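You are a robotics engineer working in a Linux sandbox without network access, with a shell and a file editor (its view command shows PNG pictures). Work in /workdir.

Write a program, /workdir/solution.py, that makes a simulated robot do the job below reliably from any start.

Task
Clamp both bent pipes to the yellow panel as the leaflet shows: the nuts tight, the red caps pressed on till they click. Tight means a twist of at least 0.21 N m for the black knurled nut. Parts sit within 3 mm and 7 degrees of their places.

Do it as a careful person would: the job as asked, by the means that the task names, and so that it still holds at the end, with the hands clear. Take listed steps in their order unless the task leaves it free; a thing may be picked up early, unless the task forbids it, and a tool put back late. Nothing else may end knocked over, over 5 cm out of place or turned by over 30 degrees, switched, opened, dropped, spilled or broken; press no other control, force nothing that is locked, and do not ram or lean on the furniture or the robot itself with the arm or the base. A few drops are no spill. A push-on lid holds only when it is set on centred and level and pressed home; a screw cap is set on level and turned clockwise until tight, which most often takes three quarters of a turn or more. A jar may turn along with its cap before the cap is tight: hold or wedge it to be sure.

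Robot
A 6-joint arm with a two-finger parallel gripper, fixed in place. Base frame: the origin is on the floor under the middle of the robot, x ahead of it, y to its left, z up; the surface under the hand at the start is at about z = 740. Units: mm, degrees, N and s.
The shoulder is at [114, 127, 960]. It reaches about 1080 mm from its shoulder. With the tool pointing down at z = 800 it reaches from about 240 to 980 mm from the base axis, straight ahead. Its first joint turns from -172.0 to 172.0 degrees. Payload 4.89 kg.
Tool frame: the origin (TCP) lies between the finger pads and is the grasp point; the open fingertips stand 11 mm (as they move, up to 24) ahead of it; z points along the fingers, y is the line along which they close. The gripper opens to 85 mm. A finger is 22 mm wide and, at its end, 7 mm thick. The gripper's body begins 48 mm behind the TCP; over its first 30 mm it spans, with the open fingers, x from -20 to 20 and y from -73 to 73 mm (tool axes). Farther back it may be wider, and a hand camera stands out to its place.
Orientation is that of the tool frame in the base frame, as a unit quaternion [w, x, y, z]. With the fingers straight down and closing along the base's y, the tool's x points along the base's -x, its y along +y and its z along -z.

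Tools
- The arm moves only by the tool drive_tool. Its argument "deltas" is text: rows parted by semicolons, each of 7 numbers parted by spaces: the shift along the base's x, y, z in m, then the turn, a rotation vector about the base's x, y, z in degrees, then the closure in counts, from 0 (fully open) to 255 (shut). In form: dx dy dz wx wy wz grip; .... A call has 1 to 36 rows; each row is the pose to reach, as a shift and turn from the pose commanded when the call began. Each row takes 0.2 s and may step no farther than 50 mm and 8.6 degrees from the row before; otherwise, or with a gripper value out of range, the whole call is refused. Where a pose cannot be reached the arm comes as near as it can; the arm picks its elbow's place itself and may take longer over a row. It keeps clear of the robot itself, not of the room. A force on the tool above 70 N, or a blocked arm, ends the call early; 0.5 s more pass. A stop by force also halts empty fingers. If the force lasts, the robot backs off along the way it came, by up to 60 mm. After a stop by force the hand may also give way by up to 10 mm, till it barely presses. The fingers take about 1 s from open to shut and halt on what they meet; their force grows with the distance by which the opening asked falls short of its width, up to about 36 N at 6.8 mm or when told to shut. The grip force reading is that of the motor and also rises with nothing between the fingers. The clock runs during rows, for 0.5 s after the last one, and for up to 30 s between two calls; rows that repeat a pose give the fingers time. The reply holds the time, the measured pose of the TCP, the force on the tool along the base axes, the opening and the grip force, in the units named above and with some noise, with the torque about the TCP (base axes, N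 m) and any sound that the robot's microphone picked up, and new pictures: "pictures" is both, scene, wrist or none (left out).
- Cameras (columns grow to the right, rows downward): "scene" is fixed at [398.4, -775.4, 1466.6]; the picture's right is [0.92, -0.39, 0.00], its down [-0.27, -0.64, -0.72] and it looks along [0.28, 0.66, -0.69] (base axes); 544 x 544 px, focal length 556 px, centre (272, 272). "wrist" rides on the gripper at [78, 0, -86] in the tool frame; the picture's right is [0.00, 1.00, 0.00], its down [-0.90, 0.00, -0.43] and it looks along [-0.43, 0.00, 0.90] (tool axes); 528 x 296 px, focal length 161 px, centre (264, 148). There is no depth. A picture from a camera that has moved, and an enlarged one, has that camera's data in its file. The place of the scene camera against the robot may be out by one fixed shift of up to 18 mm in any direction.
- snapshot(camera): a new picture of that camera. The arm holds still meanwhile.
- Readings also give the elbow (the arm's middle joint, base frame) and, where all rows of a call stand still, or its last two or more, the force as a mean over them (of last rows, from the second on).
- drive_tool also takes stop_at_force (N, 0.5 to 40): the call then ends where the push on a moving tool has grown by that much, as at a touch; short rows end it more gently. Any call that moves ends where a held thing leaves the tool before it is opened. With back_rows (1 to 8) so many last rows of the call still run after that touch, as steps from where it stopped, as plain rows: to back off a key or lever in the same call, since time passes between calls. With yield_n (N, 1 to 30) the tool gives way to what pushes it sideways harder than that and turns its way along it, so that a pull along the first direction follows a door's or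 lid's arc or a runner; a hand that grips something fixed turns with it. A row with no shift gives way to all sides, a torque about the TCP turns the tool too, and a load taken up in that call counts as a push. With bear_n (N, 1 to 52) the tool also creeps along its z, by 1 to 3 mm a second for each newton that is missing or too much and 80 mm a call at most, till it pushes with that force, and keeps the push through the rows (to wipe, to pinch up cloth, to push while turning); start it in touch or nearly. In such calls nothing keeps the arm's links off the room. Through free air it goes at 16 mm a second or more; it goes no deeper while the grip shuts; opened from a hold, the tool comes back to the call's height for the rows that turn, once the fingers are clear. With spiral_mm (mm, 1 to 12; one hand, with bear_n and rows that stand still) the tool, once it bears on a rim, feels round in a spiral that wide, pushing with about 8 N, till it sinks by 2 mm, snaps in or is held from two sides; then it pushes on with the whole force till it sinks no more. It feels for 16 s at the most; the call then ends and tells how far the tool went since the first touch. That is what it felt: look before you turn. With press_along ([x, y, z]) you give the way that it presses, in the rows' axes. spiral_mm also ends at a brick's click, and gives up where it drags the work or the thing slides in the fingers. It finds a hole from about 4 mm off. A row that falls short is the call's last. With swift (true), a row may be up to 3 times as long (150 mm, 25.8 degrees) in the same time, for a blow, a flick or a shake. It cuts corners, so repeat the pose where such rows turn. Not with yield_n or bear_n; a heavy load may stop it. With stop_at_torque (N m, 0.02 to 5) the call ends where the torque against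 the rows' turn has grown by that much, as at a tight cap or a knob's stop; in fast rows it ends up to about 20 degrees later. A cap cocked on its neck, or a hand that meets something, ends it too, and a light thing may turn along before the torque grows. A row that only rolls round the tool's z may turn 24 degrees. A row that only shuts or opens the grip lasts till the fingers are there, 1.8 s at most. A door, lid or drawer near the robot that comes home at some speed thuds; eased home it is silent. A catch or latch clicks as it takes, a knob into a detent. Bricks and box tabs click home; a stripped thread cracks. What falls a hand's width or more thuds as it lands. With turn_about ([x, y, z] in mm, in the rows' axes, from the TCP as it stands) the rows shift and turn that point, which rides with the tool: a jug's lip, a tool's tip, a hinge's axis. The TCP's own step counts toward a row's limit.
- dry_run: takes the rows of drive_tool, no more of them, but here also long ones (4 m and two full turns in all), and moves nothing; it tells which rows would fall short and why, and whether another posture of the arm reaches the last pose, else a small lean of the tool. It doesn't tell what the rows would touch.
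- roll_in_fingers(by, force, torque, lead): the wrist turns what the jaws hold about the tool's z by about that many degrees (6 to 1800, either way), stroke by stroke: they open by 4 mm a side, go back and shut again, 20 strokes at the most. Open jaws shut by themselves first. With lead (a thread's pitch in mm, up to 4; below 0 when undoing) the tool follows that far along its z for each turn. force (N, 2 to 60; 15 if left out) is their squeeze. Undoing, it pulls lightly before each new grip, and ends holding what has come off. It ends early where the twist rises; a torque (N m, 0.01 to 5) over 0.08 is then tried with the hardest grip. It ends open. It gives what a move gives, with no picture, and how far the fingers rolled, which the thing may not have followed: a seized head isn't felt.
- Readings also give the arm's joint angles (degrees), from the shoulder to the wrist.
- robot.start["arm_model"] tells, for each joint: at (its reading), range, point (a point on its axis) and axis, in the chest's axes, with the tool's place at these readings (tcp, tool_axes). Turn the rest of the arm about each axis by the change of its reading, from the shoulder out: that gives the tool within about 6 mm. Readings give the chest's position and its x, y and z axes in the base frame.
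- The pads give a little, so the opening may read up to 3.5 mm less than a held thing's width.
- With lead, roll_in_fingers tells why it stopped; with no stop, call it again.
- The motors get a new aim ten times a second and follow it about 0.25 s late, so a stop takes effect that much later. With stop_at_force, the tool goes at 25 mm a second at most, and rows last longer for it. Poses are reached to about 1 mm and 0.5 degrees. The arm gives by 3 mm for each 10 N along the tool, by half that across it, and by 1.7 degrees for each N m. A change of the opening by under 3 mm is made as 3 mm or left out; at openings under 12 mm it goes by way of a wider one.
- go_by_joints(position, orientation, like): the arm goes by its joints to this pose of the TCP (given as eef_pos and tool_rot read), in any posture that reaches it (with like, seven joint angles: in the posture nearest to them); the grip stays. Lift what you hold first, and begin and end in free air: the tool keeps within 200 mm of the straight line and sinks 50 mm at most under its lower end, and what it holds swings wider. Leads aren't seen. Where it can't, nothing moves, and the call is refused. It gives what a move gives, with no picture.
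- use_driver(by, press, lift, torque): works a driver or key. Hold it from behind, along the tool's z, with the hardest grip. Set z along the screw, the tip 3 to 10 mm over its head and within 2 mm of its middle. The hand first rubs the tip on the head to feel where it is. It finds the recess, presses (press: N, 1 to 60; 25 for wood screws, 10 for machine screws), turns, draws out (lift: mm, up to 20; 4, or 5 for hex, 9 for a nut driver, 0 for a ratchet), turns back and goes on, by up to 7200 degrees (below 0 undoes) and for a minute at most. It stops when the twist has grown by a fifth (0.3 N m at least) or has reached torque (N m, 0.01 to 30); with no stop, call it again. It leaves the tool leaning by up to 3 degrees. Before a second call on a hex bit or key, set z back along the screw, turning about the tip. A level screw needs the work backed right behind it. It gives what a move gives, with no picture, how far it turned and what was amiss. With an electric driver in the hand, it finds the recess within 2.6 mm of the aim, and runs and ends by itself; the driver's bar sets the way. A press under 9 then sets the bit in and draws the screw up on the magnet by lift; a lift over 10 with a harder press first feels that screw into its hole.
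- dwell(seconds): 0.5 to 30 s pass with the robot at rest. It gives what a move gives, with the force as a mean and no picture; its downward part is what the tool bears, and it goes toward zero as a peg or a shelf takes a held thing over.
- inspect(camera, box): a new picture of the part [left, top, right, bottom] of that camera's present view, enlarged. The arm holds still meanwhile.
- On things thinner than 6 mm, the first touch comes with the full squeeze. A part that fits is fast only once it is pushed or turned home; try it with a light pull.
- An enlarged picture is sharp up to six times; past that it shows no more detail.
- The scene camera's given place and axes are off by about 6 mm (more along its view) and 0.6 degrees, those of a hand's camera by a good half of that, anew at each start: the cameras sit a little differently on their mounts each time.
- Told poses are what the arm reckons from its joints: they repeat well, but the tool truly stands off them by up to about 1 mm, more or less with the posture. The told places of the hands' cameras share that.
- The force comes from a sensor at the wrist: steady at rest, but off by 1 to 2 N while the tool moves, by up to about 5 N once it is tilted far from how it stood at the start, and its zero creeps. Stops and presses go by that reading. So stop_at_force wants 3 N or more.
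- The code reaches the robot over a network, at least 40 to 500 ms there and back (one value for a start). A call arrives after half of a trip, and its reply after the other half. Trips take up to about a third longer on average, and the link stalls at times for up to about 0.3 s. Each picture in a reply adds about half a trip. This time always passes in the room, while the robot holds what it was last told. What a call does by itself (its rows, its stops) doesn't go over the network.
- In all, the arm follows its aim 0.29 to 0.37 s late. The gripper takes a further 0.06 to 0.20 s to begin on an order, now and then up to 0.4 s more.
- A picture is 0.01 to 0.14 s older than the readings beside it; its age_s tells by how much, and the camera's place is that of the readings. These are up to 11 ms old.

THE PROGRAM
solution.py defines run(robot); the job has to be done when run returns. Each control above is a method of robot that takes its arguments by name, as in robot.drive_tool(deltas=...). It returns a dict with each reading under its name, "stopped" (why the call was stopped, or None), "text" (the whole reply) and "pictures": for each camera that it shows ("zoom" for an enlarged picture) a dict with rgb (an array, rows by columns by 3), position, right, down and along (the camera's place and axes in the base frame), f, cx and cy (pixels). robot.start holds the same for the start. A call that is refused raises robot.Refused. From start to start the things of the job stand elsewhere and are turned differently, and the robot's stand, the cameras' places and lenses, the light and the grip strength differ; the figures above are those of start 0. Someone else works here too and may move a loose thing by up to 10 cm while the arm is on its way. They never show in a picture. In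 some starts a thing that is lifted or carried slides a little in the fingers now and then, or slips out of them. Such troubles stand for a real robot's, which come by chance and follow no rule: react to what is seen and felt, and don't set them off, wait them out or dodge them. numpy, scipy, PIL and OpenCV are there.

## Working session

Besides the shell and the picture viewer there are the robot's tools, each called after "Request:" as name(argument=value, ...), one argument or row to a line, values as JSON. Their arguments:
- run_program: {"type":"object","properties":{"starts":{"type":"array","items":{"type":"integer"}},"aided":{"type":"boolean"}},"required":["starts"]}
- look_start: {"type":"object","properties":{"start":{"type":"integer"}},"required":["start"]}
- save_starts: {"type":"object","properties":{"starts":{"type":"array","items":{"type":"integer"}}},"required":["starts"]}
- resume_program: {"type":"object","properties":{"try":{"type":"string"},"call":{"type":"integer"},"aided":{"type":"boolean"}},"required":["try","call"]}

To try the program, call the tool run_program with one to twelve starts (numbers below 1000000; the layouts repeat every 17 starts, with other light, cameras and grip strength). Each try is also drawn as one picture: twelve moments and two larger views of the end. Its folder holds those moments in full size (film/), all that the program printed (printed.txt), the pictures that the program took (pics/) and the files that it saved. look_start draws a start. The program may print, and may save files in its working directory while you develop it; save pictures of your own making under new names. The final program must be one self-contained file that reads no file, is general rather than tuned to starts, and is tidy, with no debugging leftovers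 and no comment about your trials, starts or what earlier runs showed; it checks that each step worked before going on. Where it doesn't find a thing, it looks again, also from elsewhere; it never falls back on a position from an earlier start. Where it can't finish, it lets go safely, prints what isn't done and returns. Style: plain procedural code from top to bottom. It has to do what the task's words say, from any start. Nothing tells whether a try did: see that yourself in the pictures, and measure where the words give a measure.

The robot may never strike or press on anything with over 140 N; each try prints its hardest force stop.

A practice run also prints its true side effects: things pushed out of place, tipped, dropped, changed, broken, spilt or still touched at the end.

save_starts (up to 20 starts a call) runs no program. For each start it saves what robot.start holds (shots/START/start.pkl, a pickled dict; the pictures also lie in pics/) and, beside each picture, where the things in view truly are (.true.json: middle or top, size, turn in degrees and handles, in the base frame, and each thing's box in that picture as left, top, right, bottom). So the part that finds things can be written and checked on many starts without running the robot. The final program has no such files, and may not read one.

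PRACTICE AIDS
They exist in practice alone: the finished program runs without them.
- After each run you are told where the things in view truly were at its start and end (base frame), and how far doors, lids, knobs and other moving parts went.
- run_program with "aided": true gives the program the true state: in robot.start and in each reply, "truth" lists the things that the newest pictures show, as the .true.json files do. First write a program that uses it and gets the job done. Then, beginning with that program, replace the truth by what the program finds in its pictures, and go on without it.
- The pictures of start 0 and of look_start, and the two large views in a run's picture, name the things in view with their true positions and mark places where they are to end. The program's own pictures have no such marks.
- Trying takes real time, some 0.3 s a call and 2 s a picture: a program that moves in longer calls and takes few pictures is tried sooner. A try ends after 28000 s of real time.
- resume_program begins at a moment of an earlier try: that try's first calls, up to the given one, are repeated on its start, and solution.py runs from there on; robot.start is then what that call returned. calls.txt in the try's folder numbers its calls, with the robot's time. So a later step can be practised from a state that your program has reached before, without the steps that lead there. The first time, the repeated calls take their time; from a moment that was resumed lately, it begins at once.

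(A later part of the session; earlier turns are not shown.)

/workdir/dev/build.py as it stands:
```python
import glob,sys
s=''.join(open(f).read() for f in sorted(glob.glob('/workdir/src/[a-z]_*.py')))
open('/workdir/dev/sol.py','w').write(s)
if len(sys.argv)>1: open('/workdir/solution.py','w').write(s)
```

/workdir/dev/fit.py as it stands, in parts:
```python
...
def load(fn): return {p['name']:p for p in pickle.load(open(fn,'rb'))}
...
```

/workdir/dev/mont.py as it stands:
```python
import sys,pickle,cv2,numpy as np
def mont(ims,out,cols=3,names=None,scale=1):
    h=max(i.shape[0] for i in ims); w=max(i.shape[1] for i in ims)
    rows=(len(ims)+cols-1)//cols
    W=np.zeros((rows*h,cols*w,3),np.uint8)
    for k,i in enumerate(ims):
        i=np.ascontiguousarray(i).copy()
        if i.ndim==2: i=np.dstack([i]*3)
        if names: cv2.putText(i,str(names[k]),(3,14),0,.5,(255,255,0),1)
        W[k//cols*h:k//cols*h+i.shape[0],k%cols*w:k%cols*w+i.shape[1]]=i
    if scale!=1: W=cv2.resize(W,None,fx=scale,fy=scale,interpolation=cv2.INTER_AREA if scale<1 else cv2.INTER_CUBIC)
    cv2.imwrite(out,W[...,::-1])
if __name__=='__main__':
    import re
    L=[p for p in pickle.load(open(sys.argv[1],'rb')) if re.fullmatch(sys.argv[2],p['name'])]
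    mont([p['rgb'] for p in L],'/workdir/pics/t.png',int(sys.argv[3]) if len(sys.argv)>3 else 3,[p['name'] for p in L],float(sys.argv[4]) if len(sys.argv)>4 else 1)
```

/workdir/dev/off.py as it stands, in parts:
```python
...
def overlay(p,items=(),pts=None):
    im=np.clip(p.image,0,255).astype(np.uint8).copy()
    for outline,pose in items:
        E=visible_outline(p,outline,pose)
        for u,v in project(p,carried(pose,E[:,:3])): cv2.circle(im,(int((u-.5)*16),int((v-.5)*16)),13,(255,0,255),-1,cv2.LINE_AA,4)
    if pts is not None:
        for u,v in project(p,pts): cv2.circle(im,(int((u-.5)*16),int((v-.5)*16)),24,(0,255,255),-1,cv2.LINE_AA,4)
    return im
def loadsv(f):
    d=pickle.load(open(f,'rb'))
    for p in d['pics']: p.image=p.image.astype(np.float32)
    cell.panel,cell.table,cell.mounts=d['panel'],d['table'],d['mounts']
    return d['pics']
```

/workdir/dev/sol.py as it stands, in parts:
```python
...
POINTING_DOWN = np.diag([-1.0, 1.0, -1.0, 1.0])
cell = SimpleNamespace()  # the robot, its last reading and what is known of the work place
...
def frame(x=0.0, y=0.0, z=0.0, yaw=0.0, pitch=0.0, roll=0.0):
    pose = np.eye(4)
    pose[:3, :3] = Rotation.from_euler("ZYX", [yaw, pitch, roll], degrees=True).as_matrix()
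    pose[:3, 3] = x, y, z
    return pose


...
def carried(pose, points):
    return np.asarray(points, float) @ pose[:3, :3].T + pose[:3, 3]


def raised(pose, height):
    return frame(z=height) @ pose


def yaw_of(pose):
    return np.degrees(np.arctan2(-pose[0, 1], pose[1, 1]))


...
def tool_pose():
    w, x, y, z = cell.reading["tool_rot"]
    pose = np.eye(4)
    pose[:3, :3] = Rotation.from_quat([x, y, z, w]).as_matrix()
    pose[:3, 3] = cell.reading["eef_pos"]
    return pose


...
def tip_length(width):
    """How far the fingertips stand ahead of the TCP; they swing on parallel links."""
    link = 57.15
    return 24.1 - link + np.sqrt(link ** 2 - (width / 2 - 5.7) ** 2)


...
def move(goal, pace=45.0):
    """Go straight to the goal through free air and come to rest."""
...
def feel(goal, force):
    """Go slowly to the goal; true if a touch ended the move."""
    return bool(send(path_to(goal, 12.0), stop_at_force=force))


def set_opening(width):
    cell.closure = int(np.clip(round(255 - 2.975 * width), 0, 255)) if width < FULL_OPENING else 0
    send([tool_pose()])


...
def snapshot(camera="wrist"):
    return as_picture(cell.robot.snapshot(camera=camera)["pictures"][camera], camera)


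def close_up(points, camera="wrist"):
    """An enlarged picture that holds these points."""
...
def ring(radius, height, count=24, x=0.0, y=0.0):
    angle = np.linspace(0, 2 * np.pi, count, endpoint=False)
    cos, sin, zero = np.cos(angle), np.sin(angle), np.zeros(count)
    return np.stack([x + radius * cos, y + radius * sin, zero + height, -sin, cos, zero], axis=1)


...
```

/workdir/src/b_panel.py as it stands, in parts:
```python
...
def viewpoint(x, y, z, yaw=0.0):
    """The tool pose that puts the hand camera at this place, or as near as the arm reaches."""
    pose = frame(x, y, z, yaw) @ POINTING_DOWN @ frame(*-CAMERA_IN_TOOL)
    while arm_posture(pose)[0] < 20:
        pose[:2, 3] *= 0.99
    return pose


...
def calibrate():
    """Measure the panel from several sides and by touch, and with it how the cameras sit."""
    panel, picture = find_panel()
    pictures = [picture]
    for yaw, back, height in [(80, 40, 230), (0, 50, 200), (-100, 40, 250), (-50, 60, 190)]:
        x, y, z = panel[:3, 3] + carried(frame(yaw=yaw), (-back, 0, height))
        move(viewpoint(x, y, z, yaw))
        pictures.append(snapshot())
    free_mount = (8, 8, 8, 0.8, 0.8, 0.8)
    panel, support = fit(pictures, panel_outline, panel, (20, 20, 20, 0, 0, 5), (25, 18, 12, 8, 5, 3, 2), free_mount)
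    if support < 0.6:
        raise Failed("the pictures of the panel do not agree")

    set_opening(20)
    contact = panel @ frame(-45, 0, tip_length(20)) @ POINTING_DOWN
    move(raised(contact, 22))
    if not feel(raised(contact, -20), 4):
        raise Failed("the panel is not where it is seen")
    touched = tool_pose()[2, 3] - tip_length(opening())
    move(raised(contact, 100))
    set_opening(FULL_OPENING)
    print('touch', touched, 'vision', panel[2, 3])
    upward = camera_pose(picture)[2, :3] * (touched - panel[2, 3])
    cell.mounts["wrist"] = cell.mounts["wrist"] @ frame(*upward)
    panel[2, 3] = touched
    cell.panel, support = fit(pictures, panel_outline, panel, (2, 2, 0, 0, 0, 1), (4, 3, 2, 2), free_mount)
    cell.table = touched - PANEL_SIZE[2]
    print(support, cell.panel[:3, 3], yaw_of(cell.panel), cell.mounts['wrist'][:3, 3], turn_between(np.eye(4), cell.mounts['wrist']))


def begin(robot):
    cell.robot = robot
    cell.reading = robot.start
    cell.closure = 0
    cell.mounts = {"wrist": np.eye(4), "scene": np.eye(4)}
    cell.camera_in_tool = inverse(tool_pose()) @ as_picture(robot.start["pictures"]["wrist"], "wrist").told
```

View /workdir/pics/t.png

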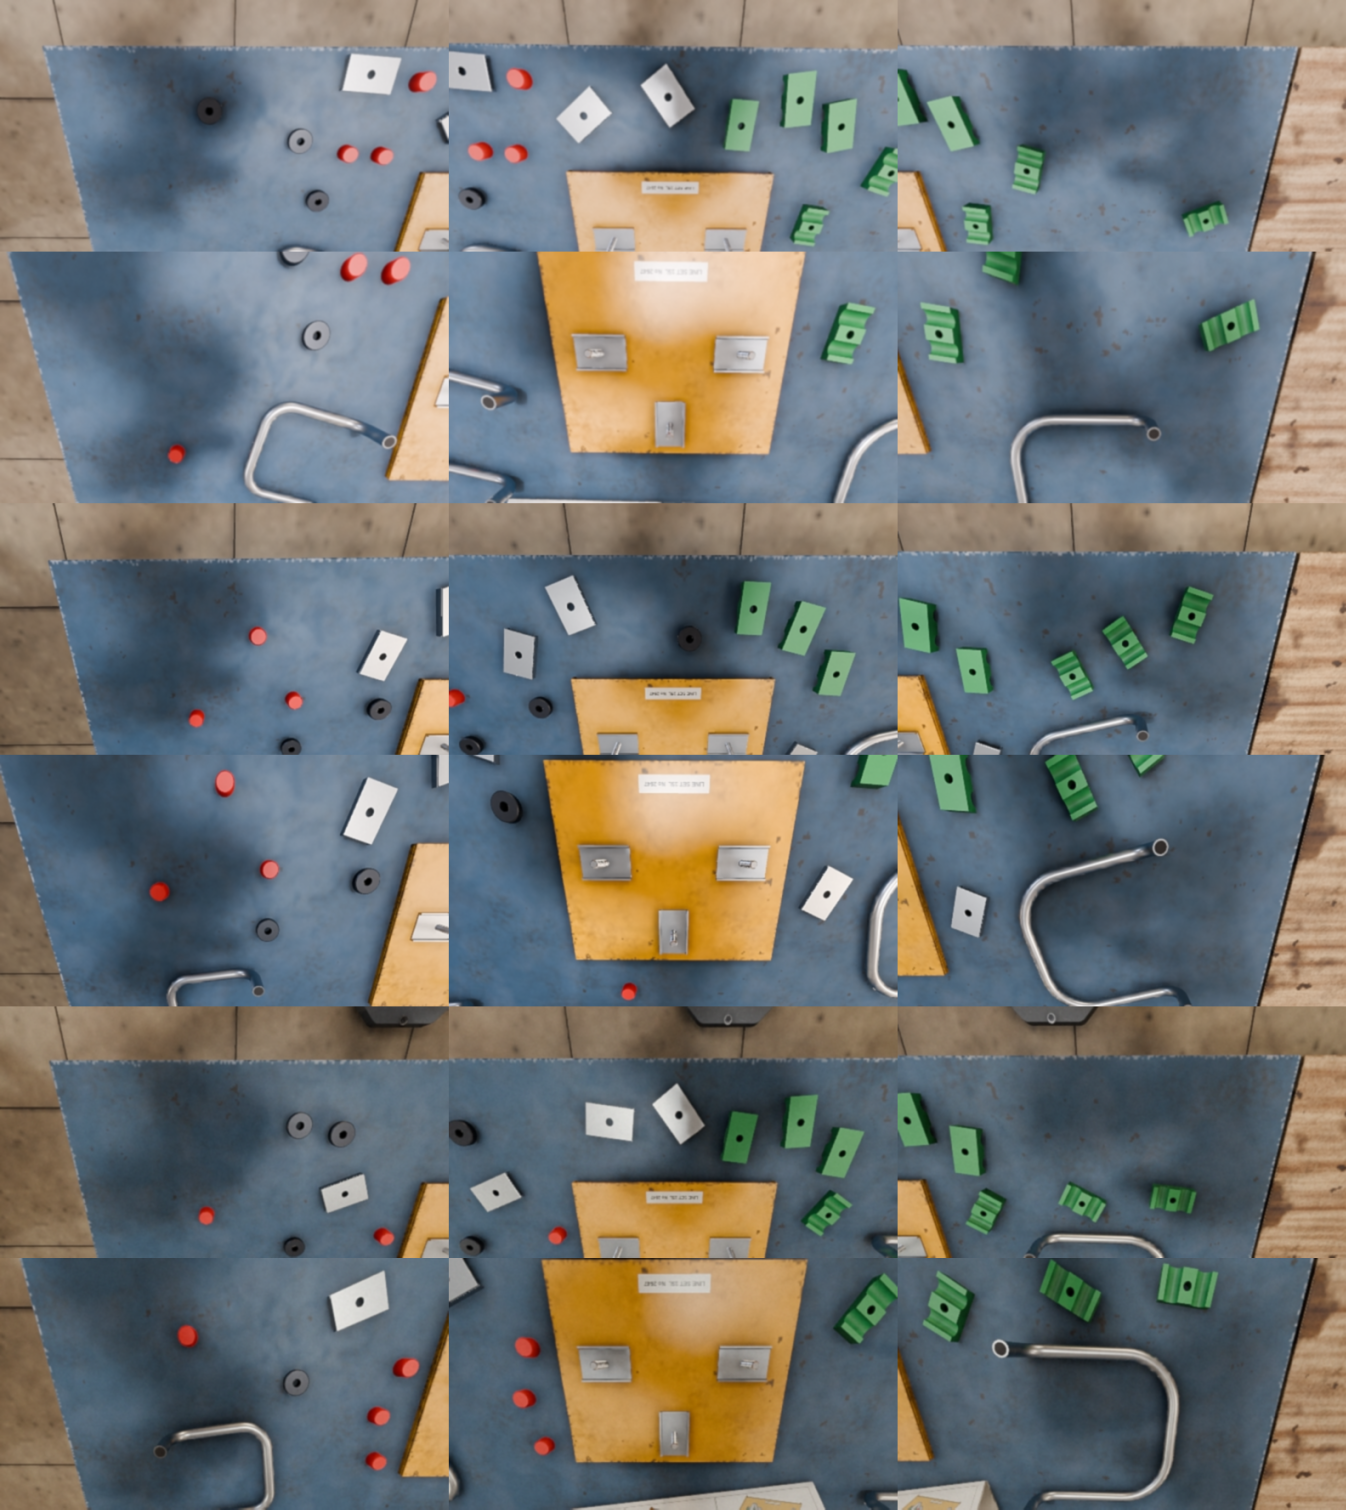

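```bash
cd /workdir/dev; cat > t3.py <<'EOF'
from off import *
ims=[]
for s,i in ((6,4),(14,4),(2,4),(10,5),(12,4),(5,5),(13,4),(7,5),(1,4),(15,5)):
    p=loadsv(f'sv/{s}.pkl')[i]
    R,G,B=cv2.GaussianBlur(p.image,(0,0),1).transpose(2,0,1)
    b=(B-R)/(B+R+8)
    ims+=[overlay(p),np.clip((b+.1)/.5*255,0,255).astype(np.uint8)]
mont(ims,'../pics/t.png',4,scale=.8)
EOF
python3 t3.py
```

```text
(no output)
```

View /workdir/pics/t.png

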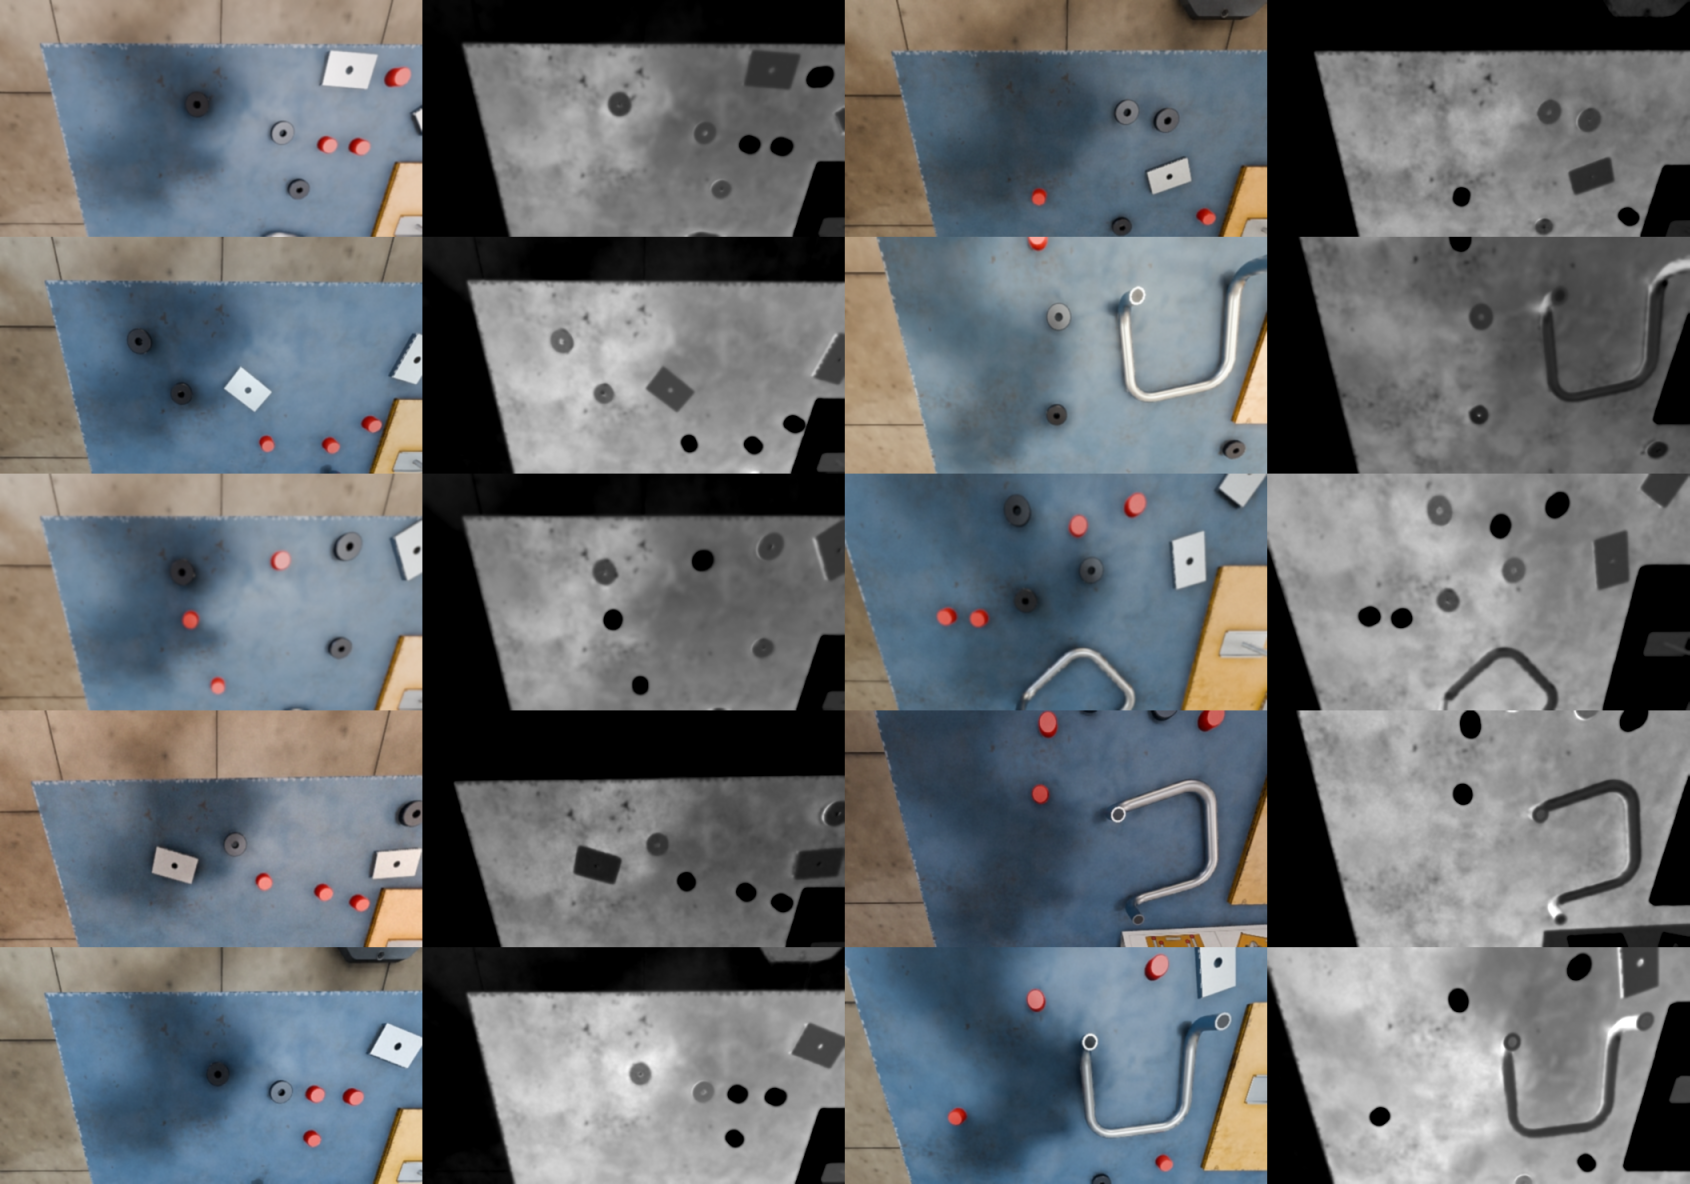

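```bash
cd /workdir; python3 - <<'EOF'
s=open('src/b_panel.py').read()
s=s.replace("""    for yaw, back, height in [(80, 40, 230), (0, 50, 200), (-100, 40, 250), (-50, 60, 190)]:
        x, y, z = panel[:3, 3] + carried(frame(yaw=yaw), (-back, 0, height))
        move(viewpoint(x, y, z, yaw))
""","""    for x, y, z, yaw in [(-50, 105, 210, 0), (30, -40, 230, 85), (-50, -105, 210, 0), (40, 60, 240, -100), (-60, 40, 180, -40)]:
        move(viewpoint(*carried(panel, (x, y, z)), yaw_of(panel) + yaw))
""")
open('src/b_panel.py','w').write(s)
EOF
python3 dev/build.py; cat > solution.py <<'EOF'
import sys,time,pickle; sys.path.insert(0,'/workdir/dev')
from sol import *
np.set_printoptions(precision=2,suppress=True,linewidth=200)
def sh(n): 
    r=cell.reading; print(n,{k:r[k] for k in ('t','eef_pos','ft_force','ft_torque','grip_width','grasp_force')},r['stopped'])
def run(robot):
    begin(robot)
    calibrate()
    pics={}
    def cube(c,s): return [np.add(c,(x,y,z)) for x in (-s,s) for y in (-s,s) for z in (-s*.5,s*.5)]
    for name,x,y,yaw,w,tipz in [('lowerL',646.9,282.7,23.5,56,5),('lowerW',646.9,282.7,113.5,30,7),('upperW',594.5,40.9,-3.6,30,9),('plate',601.9,-111.8,2.7,36,1.2),('cap',606.3,-26.4,0,19.4,6),('nut',623.1,-380.3,0,30,3),
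        ('inner',*(np.array([683,-369.7])+Rotation.from_euler('z',-10.7,degrees=True).apply([86,65,0])[:2]),-10.7,15,1.5),('outer',*(np.array([738.5,207.8])+Rotation.from_euler('z',2.4,degrees=True).apply([115,-95,0])[:2]),2.4,15,1.5)]:
        g=frame(x,y,cell.table+tipz+tip_length(w),yaw)@POINTING_DOWN
        move(raised(g,110)); set_opening(w+10)
        move(raised(g,20)); print(feel(g,4)); sh(name+' down')
        set_opening(w-3 if name=='cap' else 0); sh('closed')
        move(raised(g,110),25); cell.reading=robot.dwell(seconds=.5); sh('up')
        c=tool_pose()[:3,3]-[0,0,22]
        pics[name+'_w']=close_up(cube(c,30)) if w>15 else snapshot()
        pics[name+'_s']=close_up(cube(c,30 if w>15 else 130),'scene')
        move(raised(g,15),25); print(feel(raised(g,-2),3)); sh('put'); set_opening(w+10); move(raised(g,110))
    pickle.dump(dict(pics=pics,panel=cell.panel,table=cell.table,mounts=cell.mounts),open('h.pkl','wb'))
EOF
```

```text
(no output)
```

Request:
run_program(
  starts=[0],
)

```text
start 0: the program ran to its end; ended at 174 s after 121 calls; force stops 0; side effects: none; picture: runs/009_start0/film.png
truly, at the start (base frame, mm): 
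truly, at the end (base frame, mm): 
t_torque': [-0.06, 0.07, 0.02], 'grip_width': 20.6, 'grasp_force': 16.7} stopped in row 3: the force on the tool changed by as much as was asked; the commanded pose now lies on the row's line, as far along as the tool got
False
nut down {'t': 127.5, 'eef_pos': [623.6, -380.1, 766.5], 'ft_force': [0.6, 0.6, -0.2], 'ft_torque': [-0.08, 0.08, 0.03], 'grip_width': 39.5, 'grasp_force': 0.1} None
closed {'t': 128.8, 'eef_pos': [623.6, -380.1, 766.6], 'ft_force': [0.0, 0.4, 0.1], 'ft_torque': [-0.04, -0.01, 0.02], 'grip_width': 29.7, 'grasp_force': 35.2} None
up {'t': 131.9, 'eef_pos': [623.1, -380.7, 875.2], 'ft_force': [0.7, 0.3, -1.3], 'ft_torque': [-0.05, 0.09, -0.01], 'grip_width': 29.7, 'grasp_force': 35.5} None
True
put {'t': 135.7, 'eef_pos': [622.9, -380.2, 766.5], 'ft_force': [0.7, 0.7, 0.0], 'ft_torque': [-0.08, 0.1, 0.0], 'grip_width': 29.7, 'grasp_force': 35.4} stopped in row 3: the force on the tool changed by as much as was asked; the commanded pose now lies on the row's line, as far along as the tool got
False
inner down {'t': 144.7, 'eef_pos': [779.9, -322.0, 765.3], 'ft_force': [0.3, 0.4, -0.3], 'ft_torque': [-0.06, 0.04, 0.03], 'grip_width': 24.5, 'grasp_force': 0.1} None
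closed {'t': 146.0, 'eef_pos': [779.8, -321.9, 765.4], 'ft_force': [-0.2, 0.6, 0.0], 'ft_torque': [-0.11, 0.08, -0.07], 'grip_width': 15.7, 'grasp_force': 36.2} None
up {'t': 149.2, 'eef_pos': [779.9, -321.1, 875.4], 'ft_force': [0.9, 0.6, -3.0], 'ft_torque': [0.03, 0.07, -0.01], 'grip_width': 15.7, 'grasp_force': 35.9} None
True
put {'t': 152.9, 'eef_pos': [779.7, -322.1, 765.4], 'ft_force': [0.5, -0.1, -2.1], 'ft_torque': [0.08, 0.0, 0.01], 'grip_width': 15.7, 'grasp_force': 35.5} stopped in row 3: the force on the tool changed by as much as was asked; the commanded pose now lies on the row's line, as far along as the tool got
False
outer down {'t': 162.7, 'eef_pos': [857.5, 117.4, 765.3], 'ft_force': [0.6, 0.7, 0.0], 'ft_torque': [-0.09, 0.08, 0.01], 'grip_width': 24.5, 'grasp_force': 0.1} None
closed {'t': 164.0, 'eef_pos': [857.3, 117.4, 765.3], 'ft_force': [-0.9, 0.4, 0.1], 'ft_torque': [-0.06, 0.01, 0.15], 'grip_width': 15.7, 'grasp_force': 35.1} None
up {'t': 167.2, 'eef_pos': [857.6, 117.6, 875.7], 'ft_force': [0.2, 0.4, -3.1], 'ft_torque': [-0.23, 0.08, 0.0], 'grip_width': 15.7, 'grasp_force': 35.7} None
False
put {'t': 170.7, 'eef_pos': [857.4, 118.0, 764.1], 'ft_force': [-0.1, 1.3, 1.3], 'ft_torque': [-0.1, 0.01, 0.0], 'grip_width': 15.7, 'grasp_force': 35.6} None
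```

```bash
cd /workdir; cp runs/009_start0/h.pkl dev/; sed -e "s/'//g" -e 's/stopped in row.*/STOP/' -e 's/ft_//g' runs/009_start0/printed.txt | head -32 | grep -v '^True\|^False\|down'; cd dev; cat > t4.py <<'EOF'
from off import *
d=pickle.load(open('h.pkl','rb')); P=d['pics']
mont([overlay(p) for n,p in P.items() if n.endswith('w')],'../pics/t.png',4,[n for n in P if n.endswith('w')])
mont([overlay(p) for n,p in P.items() if n.endswith('s')],'../pics/t2.png',4,[n for n in P if n.endswith('s')],scale=.8)
EOF
python3 t4.py
```

```text
touch 751.8582462105262 vision 759.729589268456
0.9948586118251928 [767.96 -77.37 751.86] 0.0002288345438494199 [1.54 4.65 8.09] [ 0.21 -0.34  0.26]
closed {t: 36.8, eef_pos: [647.1, 282.3, 764.6], force: [0.1, -0.1, -0.3], torque: [0.03, 0.01, 0.02], grip_width: 56.0, grasp_force: 35.4} None
up {t: 39.9, eef_pos: [646.0, 282.7, 874.4], force: [0.9, 0.2, -1.2], torque: [-0.03, 0.12, 0.0], grip_width: 56.0, grasp_force: 35.3} None
put {t: 43.7, eef_pos: [647.2, 283.1, 764.6], force: [0.4, 0.1, -0.2], torque: [0.01, 0.04, 0.02], grip_width: 56.0, grasp_force: 35.0} STOP
closed {t: 56.0, eef_pos: [646.4, 283.2, 770.2], force: [0.3, 0.2, 0.0], torque: [-0.02, 0.03, 0.01], grip_width: 30.1, grasp_force: 35.5} None
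up {t: 59.2, eef_pos: [646.7, 282.6, 880.4], force: [0.2, 0.6, -0.9], torque: [-0.1, 0.03, -0.01], grip_width: 30.1, grasp_force: 35.8} None
put {t: 63.1, eef_pos: [647.4, 282.7, 770.3], force: [0.5, 0.3, -0.5], torque: [-0.03, 0.06, 0.01], grip_width: 30.1, grasp_force: 36.0} STOP
closed {t: 75.4, eef_pos: [594.8, 40.8, 772.9], force: [0.7, -0.2, 0.0], torque: [0.03, 0.09, 0.01], grip_width: 30.1, grasp_force: 35.4} None
up {t: 78.6, eef_pos: [594.0, 41.0, 882.1], force: [0.7, 0.1, -0.6], torque: [-0.02, 0.09, -0.01], grip_width: 30.1, grasp_force: 35.4} None
put {t: 82.3, eef_pos: [594.4, 40.9, 772.9], force: [0.3, 0.8, -0.1], torque: [-0.1, 0.02, 0.02], grip_width: 30.1, grasp_force: 36.2} STOP
closed {t: 93.1, eef_pos: [602.2, -112.0, 764.5], force: [0.5, 0.5, 0.4], torque: [-0.08, 0.1, 0.0], grip_width: 36.0, grasp_force: 35.4} None
up {t: 96.2, eef_pos: [601.9, -111.9, 873.4], force: [0.2, 0.7, -1.0], torque: [-0.1, 0.04, 0.0], grip_width: 36.0, grasp_force: 35.4} None
put {t: 100.0, eef_pos: [601.9, -111.9, 764.8], force: [1.2, 0.4, 0.2], torque: [-0.06, 0.14, 0.02], grip_width: 36.0, grasp_force: 35.1} STOP
closed {t: 110.7, eef_pos: [606.2, -26.5, 770.3], force: [0.7, 0.8, 0.2], torque: [-0.13, 0.09, 0.02], grip_width: 20.6, grasp_force: 17.2} None
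up {t: 113.8, eef_pos: [606.0, -26.3, 879.4], force: [0.7, 0.0, -1.0], torque: [0.01, 0.09, -0.01], grip_width: 20.6, grasp_force: 17.1} None
put {t: 117.6, eef_pos: [606.5, -26.4, 769.8], force: [0.8, 0.6, 0.3], torque: [-0.06, 0.07, 0.02], grip_width: 20.6, grasp_force: 16.7} STOP
```

View /workdir/pics/t.png

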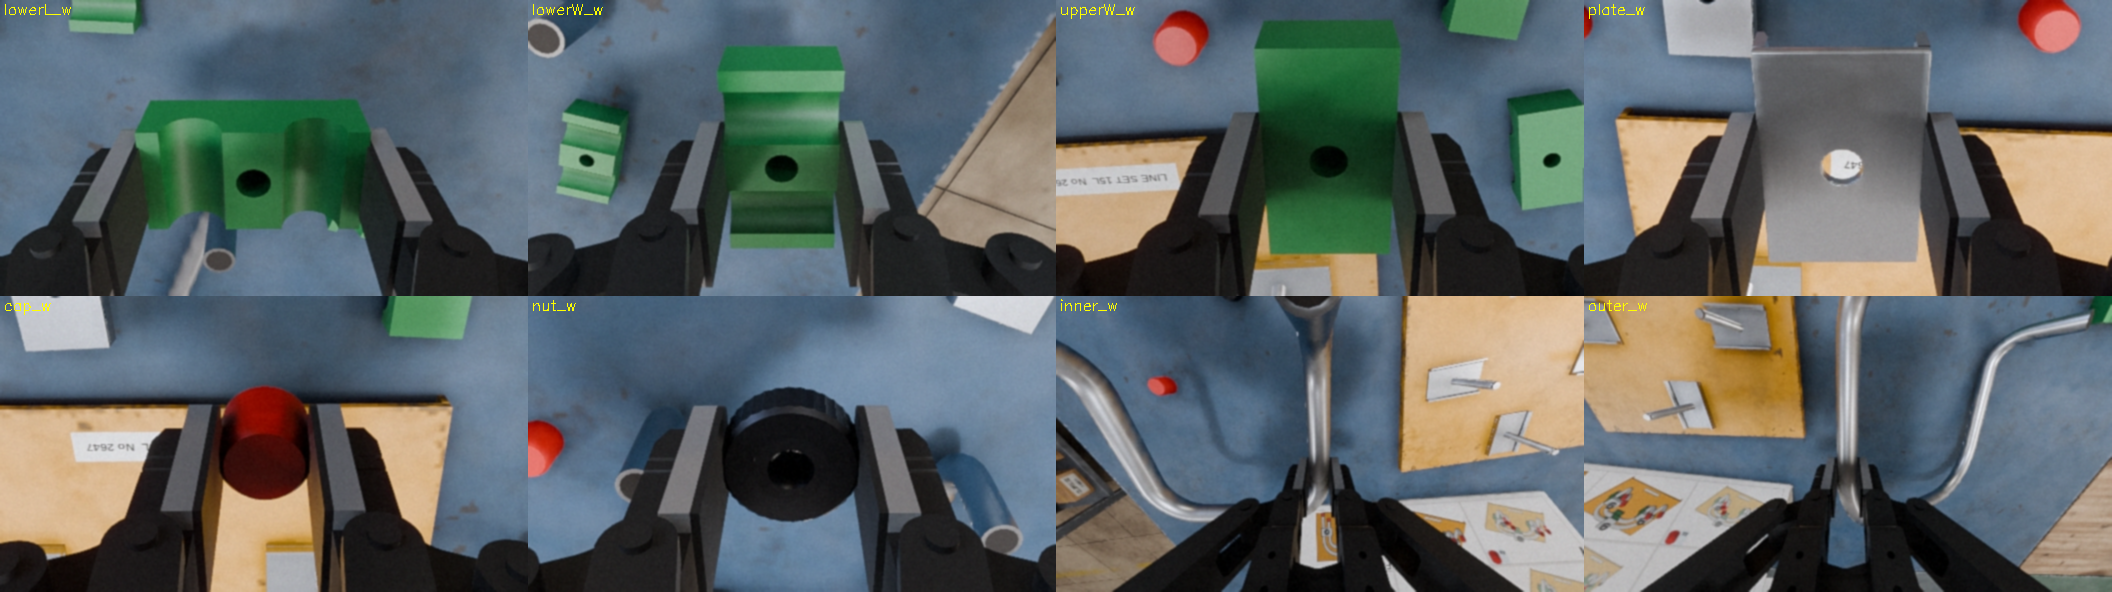

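View /workdir/pics/t2.png

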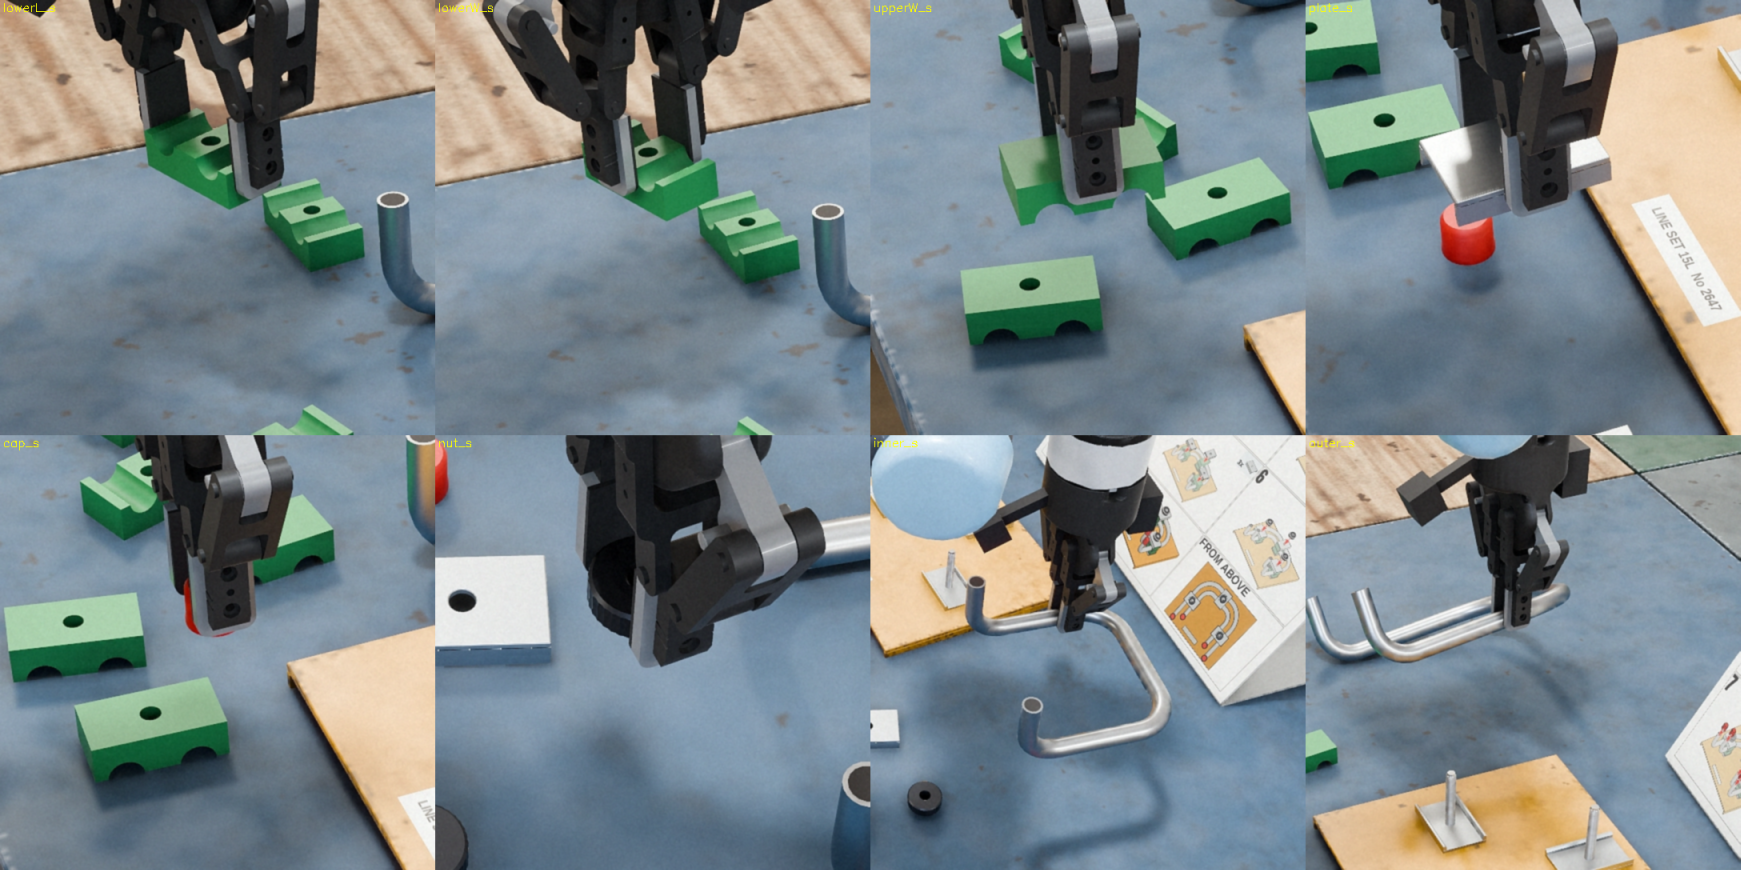

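```bash
cd /workdir; cat > solution.py <<'EOF'
import sys,time,pickle; sys.path.insert(0,'/workdir/dev')
from sol import *
np.set_printoptions(precision=2,suppress=True,linewidth=200)
def sh(n): 
    r=cell.reading; print(n,[r[k] for k in ('t','eef_pos','tool_rot','ft_force','ft_torque','grip_width','grasp_force')],bool(r['stopped']))
def run(robot):
    begin(robot)
    d=pickle.load(open('/workdir/dev/h.pkl','rb')); cell.panel,cell.table,cell.mounts=d['panel'],d['table'],d['mounts']
    pics={}
    def cube(c,s): return [np.add(c,(x,y,z)) for x in (-s,s) for y in (-s,s) for z in (-s*.5,s*.5)]
    for name,x,y,yaw,tipz,c in [('outerA',734.5,302.7,47.4,24,(830,210)),('outerB',734.5,302.7,47.4-180,32,(830,210)),('innerA',695.2,-305.6,34.3,28,(745,-380))]:
        g=frame(x,y,cell.table+7.5+tipz+tip_length(15),yaw)@POINTING_DOWN
        move(raised(g,100)); set_opening(27)
        pics[name+'_pre_w']=close_up(cube((x,y,808),20))
        move(raised(g,45)); print(feel(g,4)); sh(name+' down')
        set_opening(0); cell.reading=robot.dwell(seconds=1); sh('closed')
        move(raised(g,80),25); cell.reading=robot.dwell(seconds=1); sh('up')
        pics[name+'_w']=snapshot()
        pics[name+'_s']=close_up(cube((*c,840),110),'scene')
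        move(frame(-100,-60,0)@raised(g,80)); move(raised(g,80)); cell.reading=robot.dwell(seconds=3); sh('up')
        pics[name+'_2w']=snapshot()
        pics[name+'_2s']=close_up(cube((*c,840),110),'scene')
        move(raised(g,25),25); print(feel(raised(g,-2),5)); sh('put'); set_opening(27); move(raised(g,110))
    pickle.dump(dict(pics=pics,panel=cell.panel,table=cell.table,mounts=cell.mounts),open('h2.pkl','wb'))
EOF
```

```text
(no output)
```

Request:
run_program(
  starts=[0],
)

```text
start 0: the program ran to its end; ended at 94 s after 63 calls; force stops 0; side effects: none; picture: runs/010_start0/film.png
truly, at the start (base frame, mm): 
truly, at the end (base frame, mm): 
False
outerA down [8.9, [733.9, 302.4, 795.5], [0.0, -0.402, 0.916, 0.001], [0.2, 0.0, -0.1], [0.01, 0.03, 0.02], 27.3, 0.0] False
closed [11.8, [733.9, 302.4, 795.6], [0.0, -0.401, 0.916, -0.001], [0.0, 0.2, -0.2], [-0.12, -0.05, -0.03], 15.7, 35.8] False
up [15.2, [734.5, 302.9, 875.7], [-0.003, -0.402, 0.916, 0.002], [0.3, -0.1, -3.4], [0.28, 0.33, -0.01], 15.7, 35.6] False
up [22.4, [734.2, 302.9, 874.9], [0.002, -0.405, 0.914, 0.0], [-0.2, 0.8, -3.1], [0.13, 0.27, -0.01], 15.7, 35.8] False
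True
put [26.6, [734.7, 303.0, 796.5], [0.004, -0.401, 0.916, -0.01], [1.1, -0.5, -1.6], [0.07, 0.12, 0.05], 15.7, 35.6] True
False
outerB down [41.0, [734.6, 302.8, 803.0], [-0.001, 0.915, 0.404, 0.001], [0.6, -0.3, 0.4], [0.04, 0.07, 0.02], 26.9, 0.0] False
closed [43.9, [734.6, 302.8, 803.1], [-0.001, 0.915, 0.404, 0.001], [0.3, -0.3, 0.7], [0.03, -0.02, -0.04], 14.7, 36.0] False
up [47.4, [734.2, 303.2, 883.1], [0.0, 0.915, 0.403, -0.001], [0.1, 0.7, -3.4], [0.16, 0.34, -0.01], 14.7, 35.2] False
up [54.5, [735.0, 302.8, 883.2], [-0.001, 0.916, 0.402, 0.0], [-0.3, 0.0, -3.6], [0.25, 0.25, 0.01], 14.7, 35.8] False
True
put [58.5, [734.2, 302.5, 803.0], [0.003, 0.916, 0.402, 0.003], [1.2, 0.2, -1.9], [0.06, 0.36, -0.04], 14.7, 36.5] True
False
innerA down [72.8, [695.5, -305.7, 799.4], [0.0, -0.296, 0.955, 0.001], [0.4, 0.3, 0.2], [-0.06, 0.05, 0.01], 26.2, 0.1] False
closed [75.7, [695.3, -305.7, 799.6], [-0.003, -0.292, 0.956, -0.001], [0.1, 0.3, -0.1], [0.02, 0.01, 0.02], 14.7, 35.8] False
up [79.1, [695.3, -305.4, 879.2], [0.001, -0.297, 0.955, 0.001], [0.4, 0.2, -2.8], [0.14, 0.18, -0.03], 14.7, 35.4] False
up [86.2, [695.3, -305.0, 878.9], [0.002, -0.297, 0.955, -0.001], [-0.7, 0.8, -2.3], [0.05, 0.02, 0.01], 14.7, 36.2] False
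False
put [89.9, [695.5, -305.7, 799.6], [0.001, -0.297, 0.955, -0.003], [0.5, 0.7, 1.4], [0.02, 0.07, 0.0], 14.7, 36.4] False
```

```bash
cd /workdir/dev; cp ../runs/010_start0/h2.pkl .; cat > t4.py <<'EOF'
from off import *
d=pickle.load(open('h2.pkl','rb')); P=d['pics']
ims=[overlay(p) if n.endswith('w') else cv2.resize(overlay(p)[90:-90],(528,354))[30:-28] for n,p in P.items()]
mont(ims,'../pics/t.png',5,list(P),scale=.8)
EOF
python3 t4.py
```

```text
(no output)
```

View /workdir/pics/t.png

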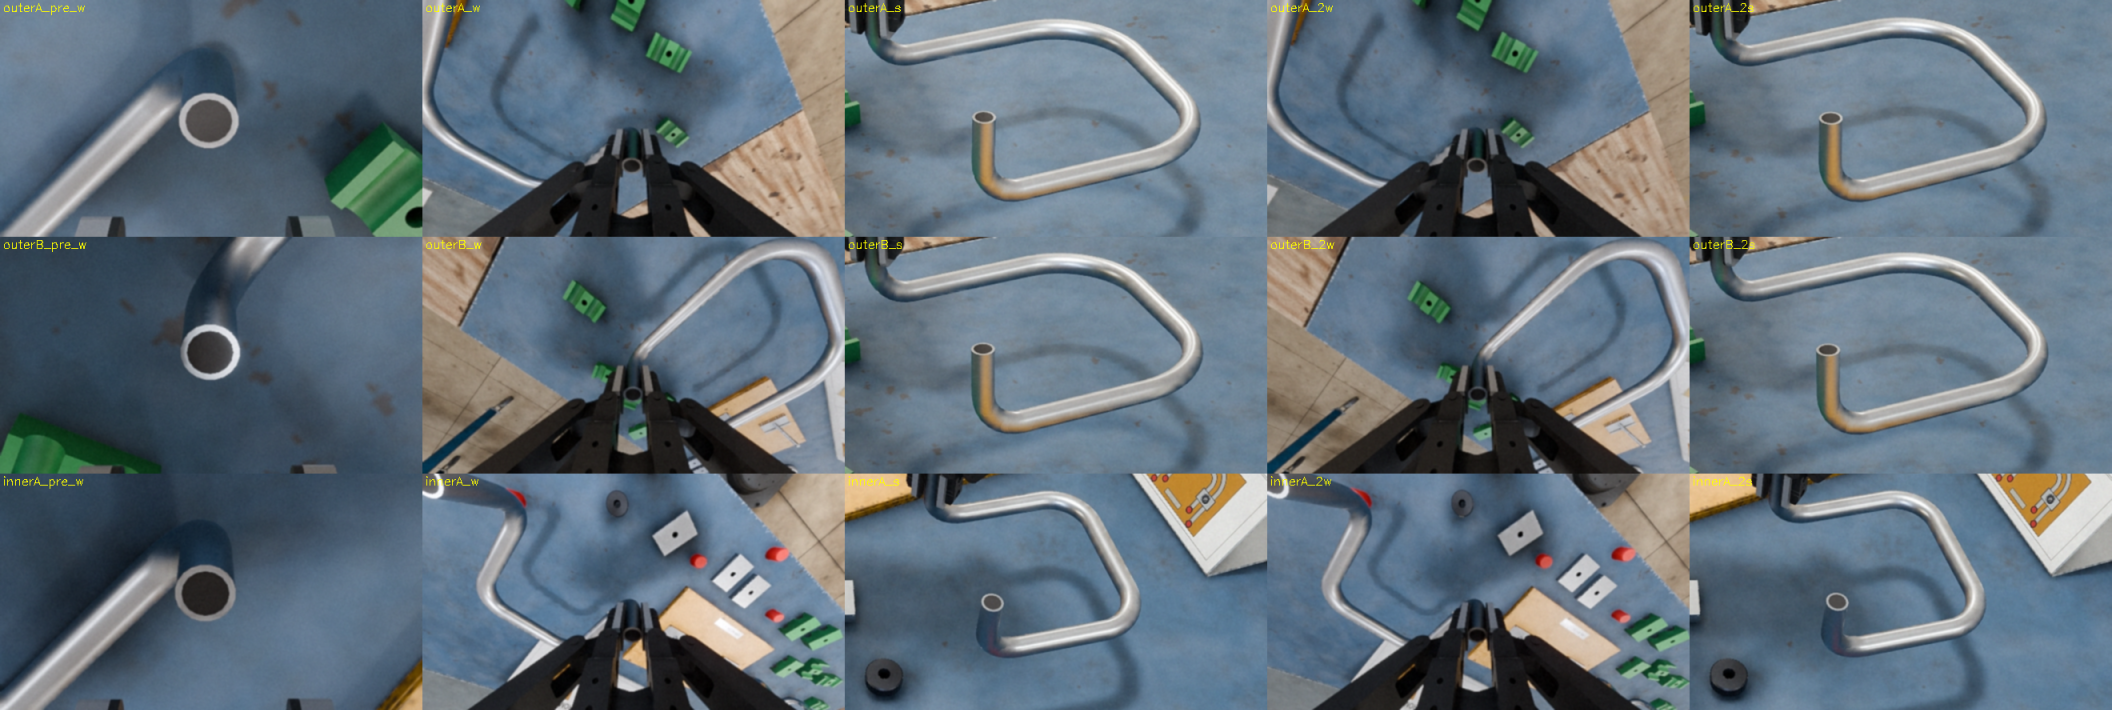

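```bash
cd /workdir/dev; cat > t5.py <<'EOF'
from off import *
d=pickle.load(open('h.pkl','rb')); P=d['pics']; cell.mounts=d['mounts']
ims=[]
for n,w,tipz in [('plate',36,1.2),('cap',19.4,6),('nut',30,3),('upperW',30,9)]:
    p=P[n+'_w']
    part=p.tool@POINTING_DOWN@frame(0,0,-tipz-tip_length(w))
    pts=[]
    if n=='plate':
        for z in (0,3,6,9): pts+=[(-28,y,z) for y in (-18,-15.5,15.5,18)]
        pts+=[(28,18,9),(28,-18,9),(0,0,9)]
    if n=='cap': pts=[*ring(10,0)[:,:3],*ring(8.7,17)[:,:3]]
    if n=='nut': pts=[*ring(15,0)[:,:3],*ring(14,14)[:,:3],*ring(4.9,14,12)[:,:3]]
    if n=='upperW': pts=[(x,y,z) for x in(-28,28) for y in (-15,15) for z in (0,17.3)]
    f=3; q=SimpleNamespace(**vars(p)); q.image=cv2.resize(p.image,None,fx=f,fy=f,interpolation=cv2.INTER_CUBIC); q.f*=f; q.centre=q.centre*f
    q.image=255*(np.clip(q.image,0,255)/255)**.6
    ims.append(overlay(q,pts=carried(part,pts))[:,450:1130])
mont(ims,'../pics/t.png',4,scale=.75)
EOF
python3 t5.py
```

```text
(no output)
```

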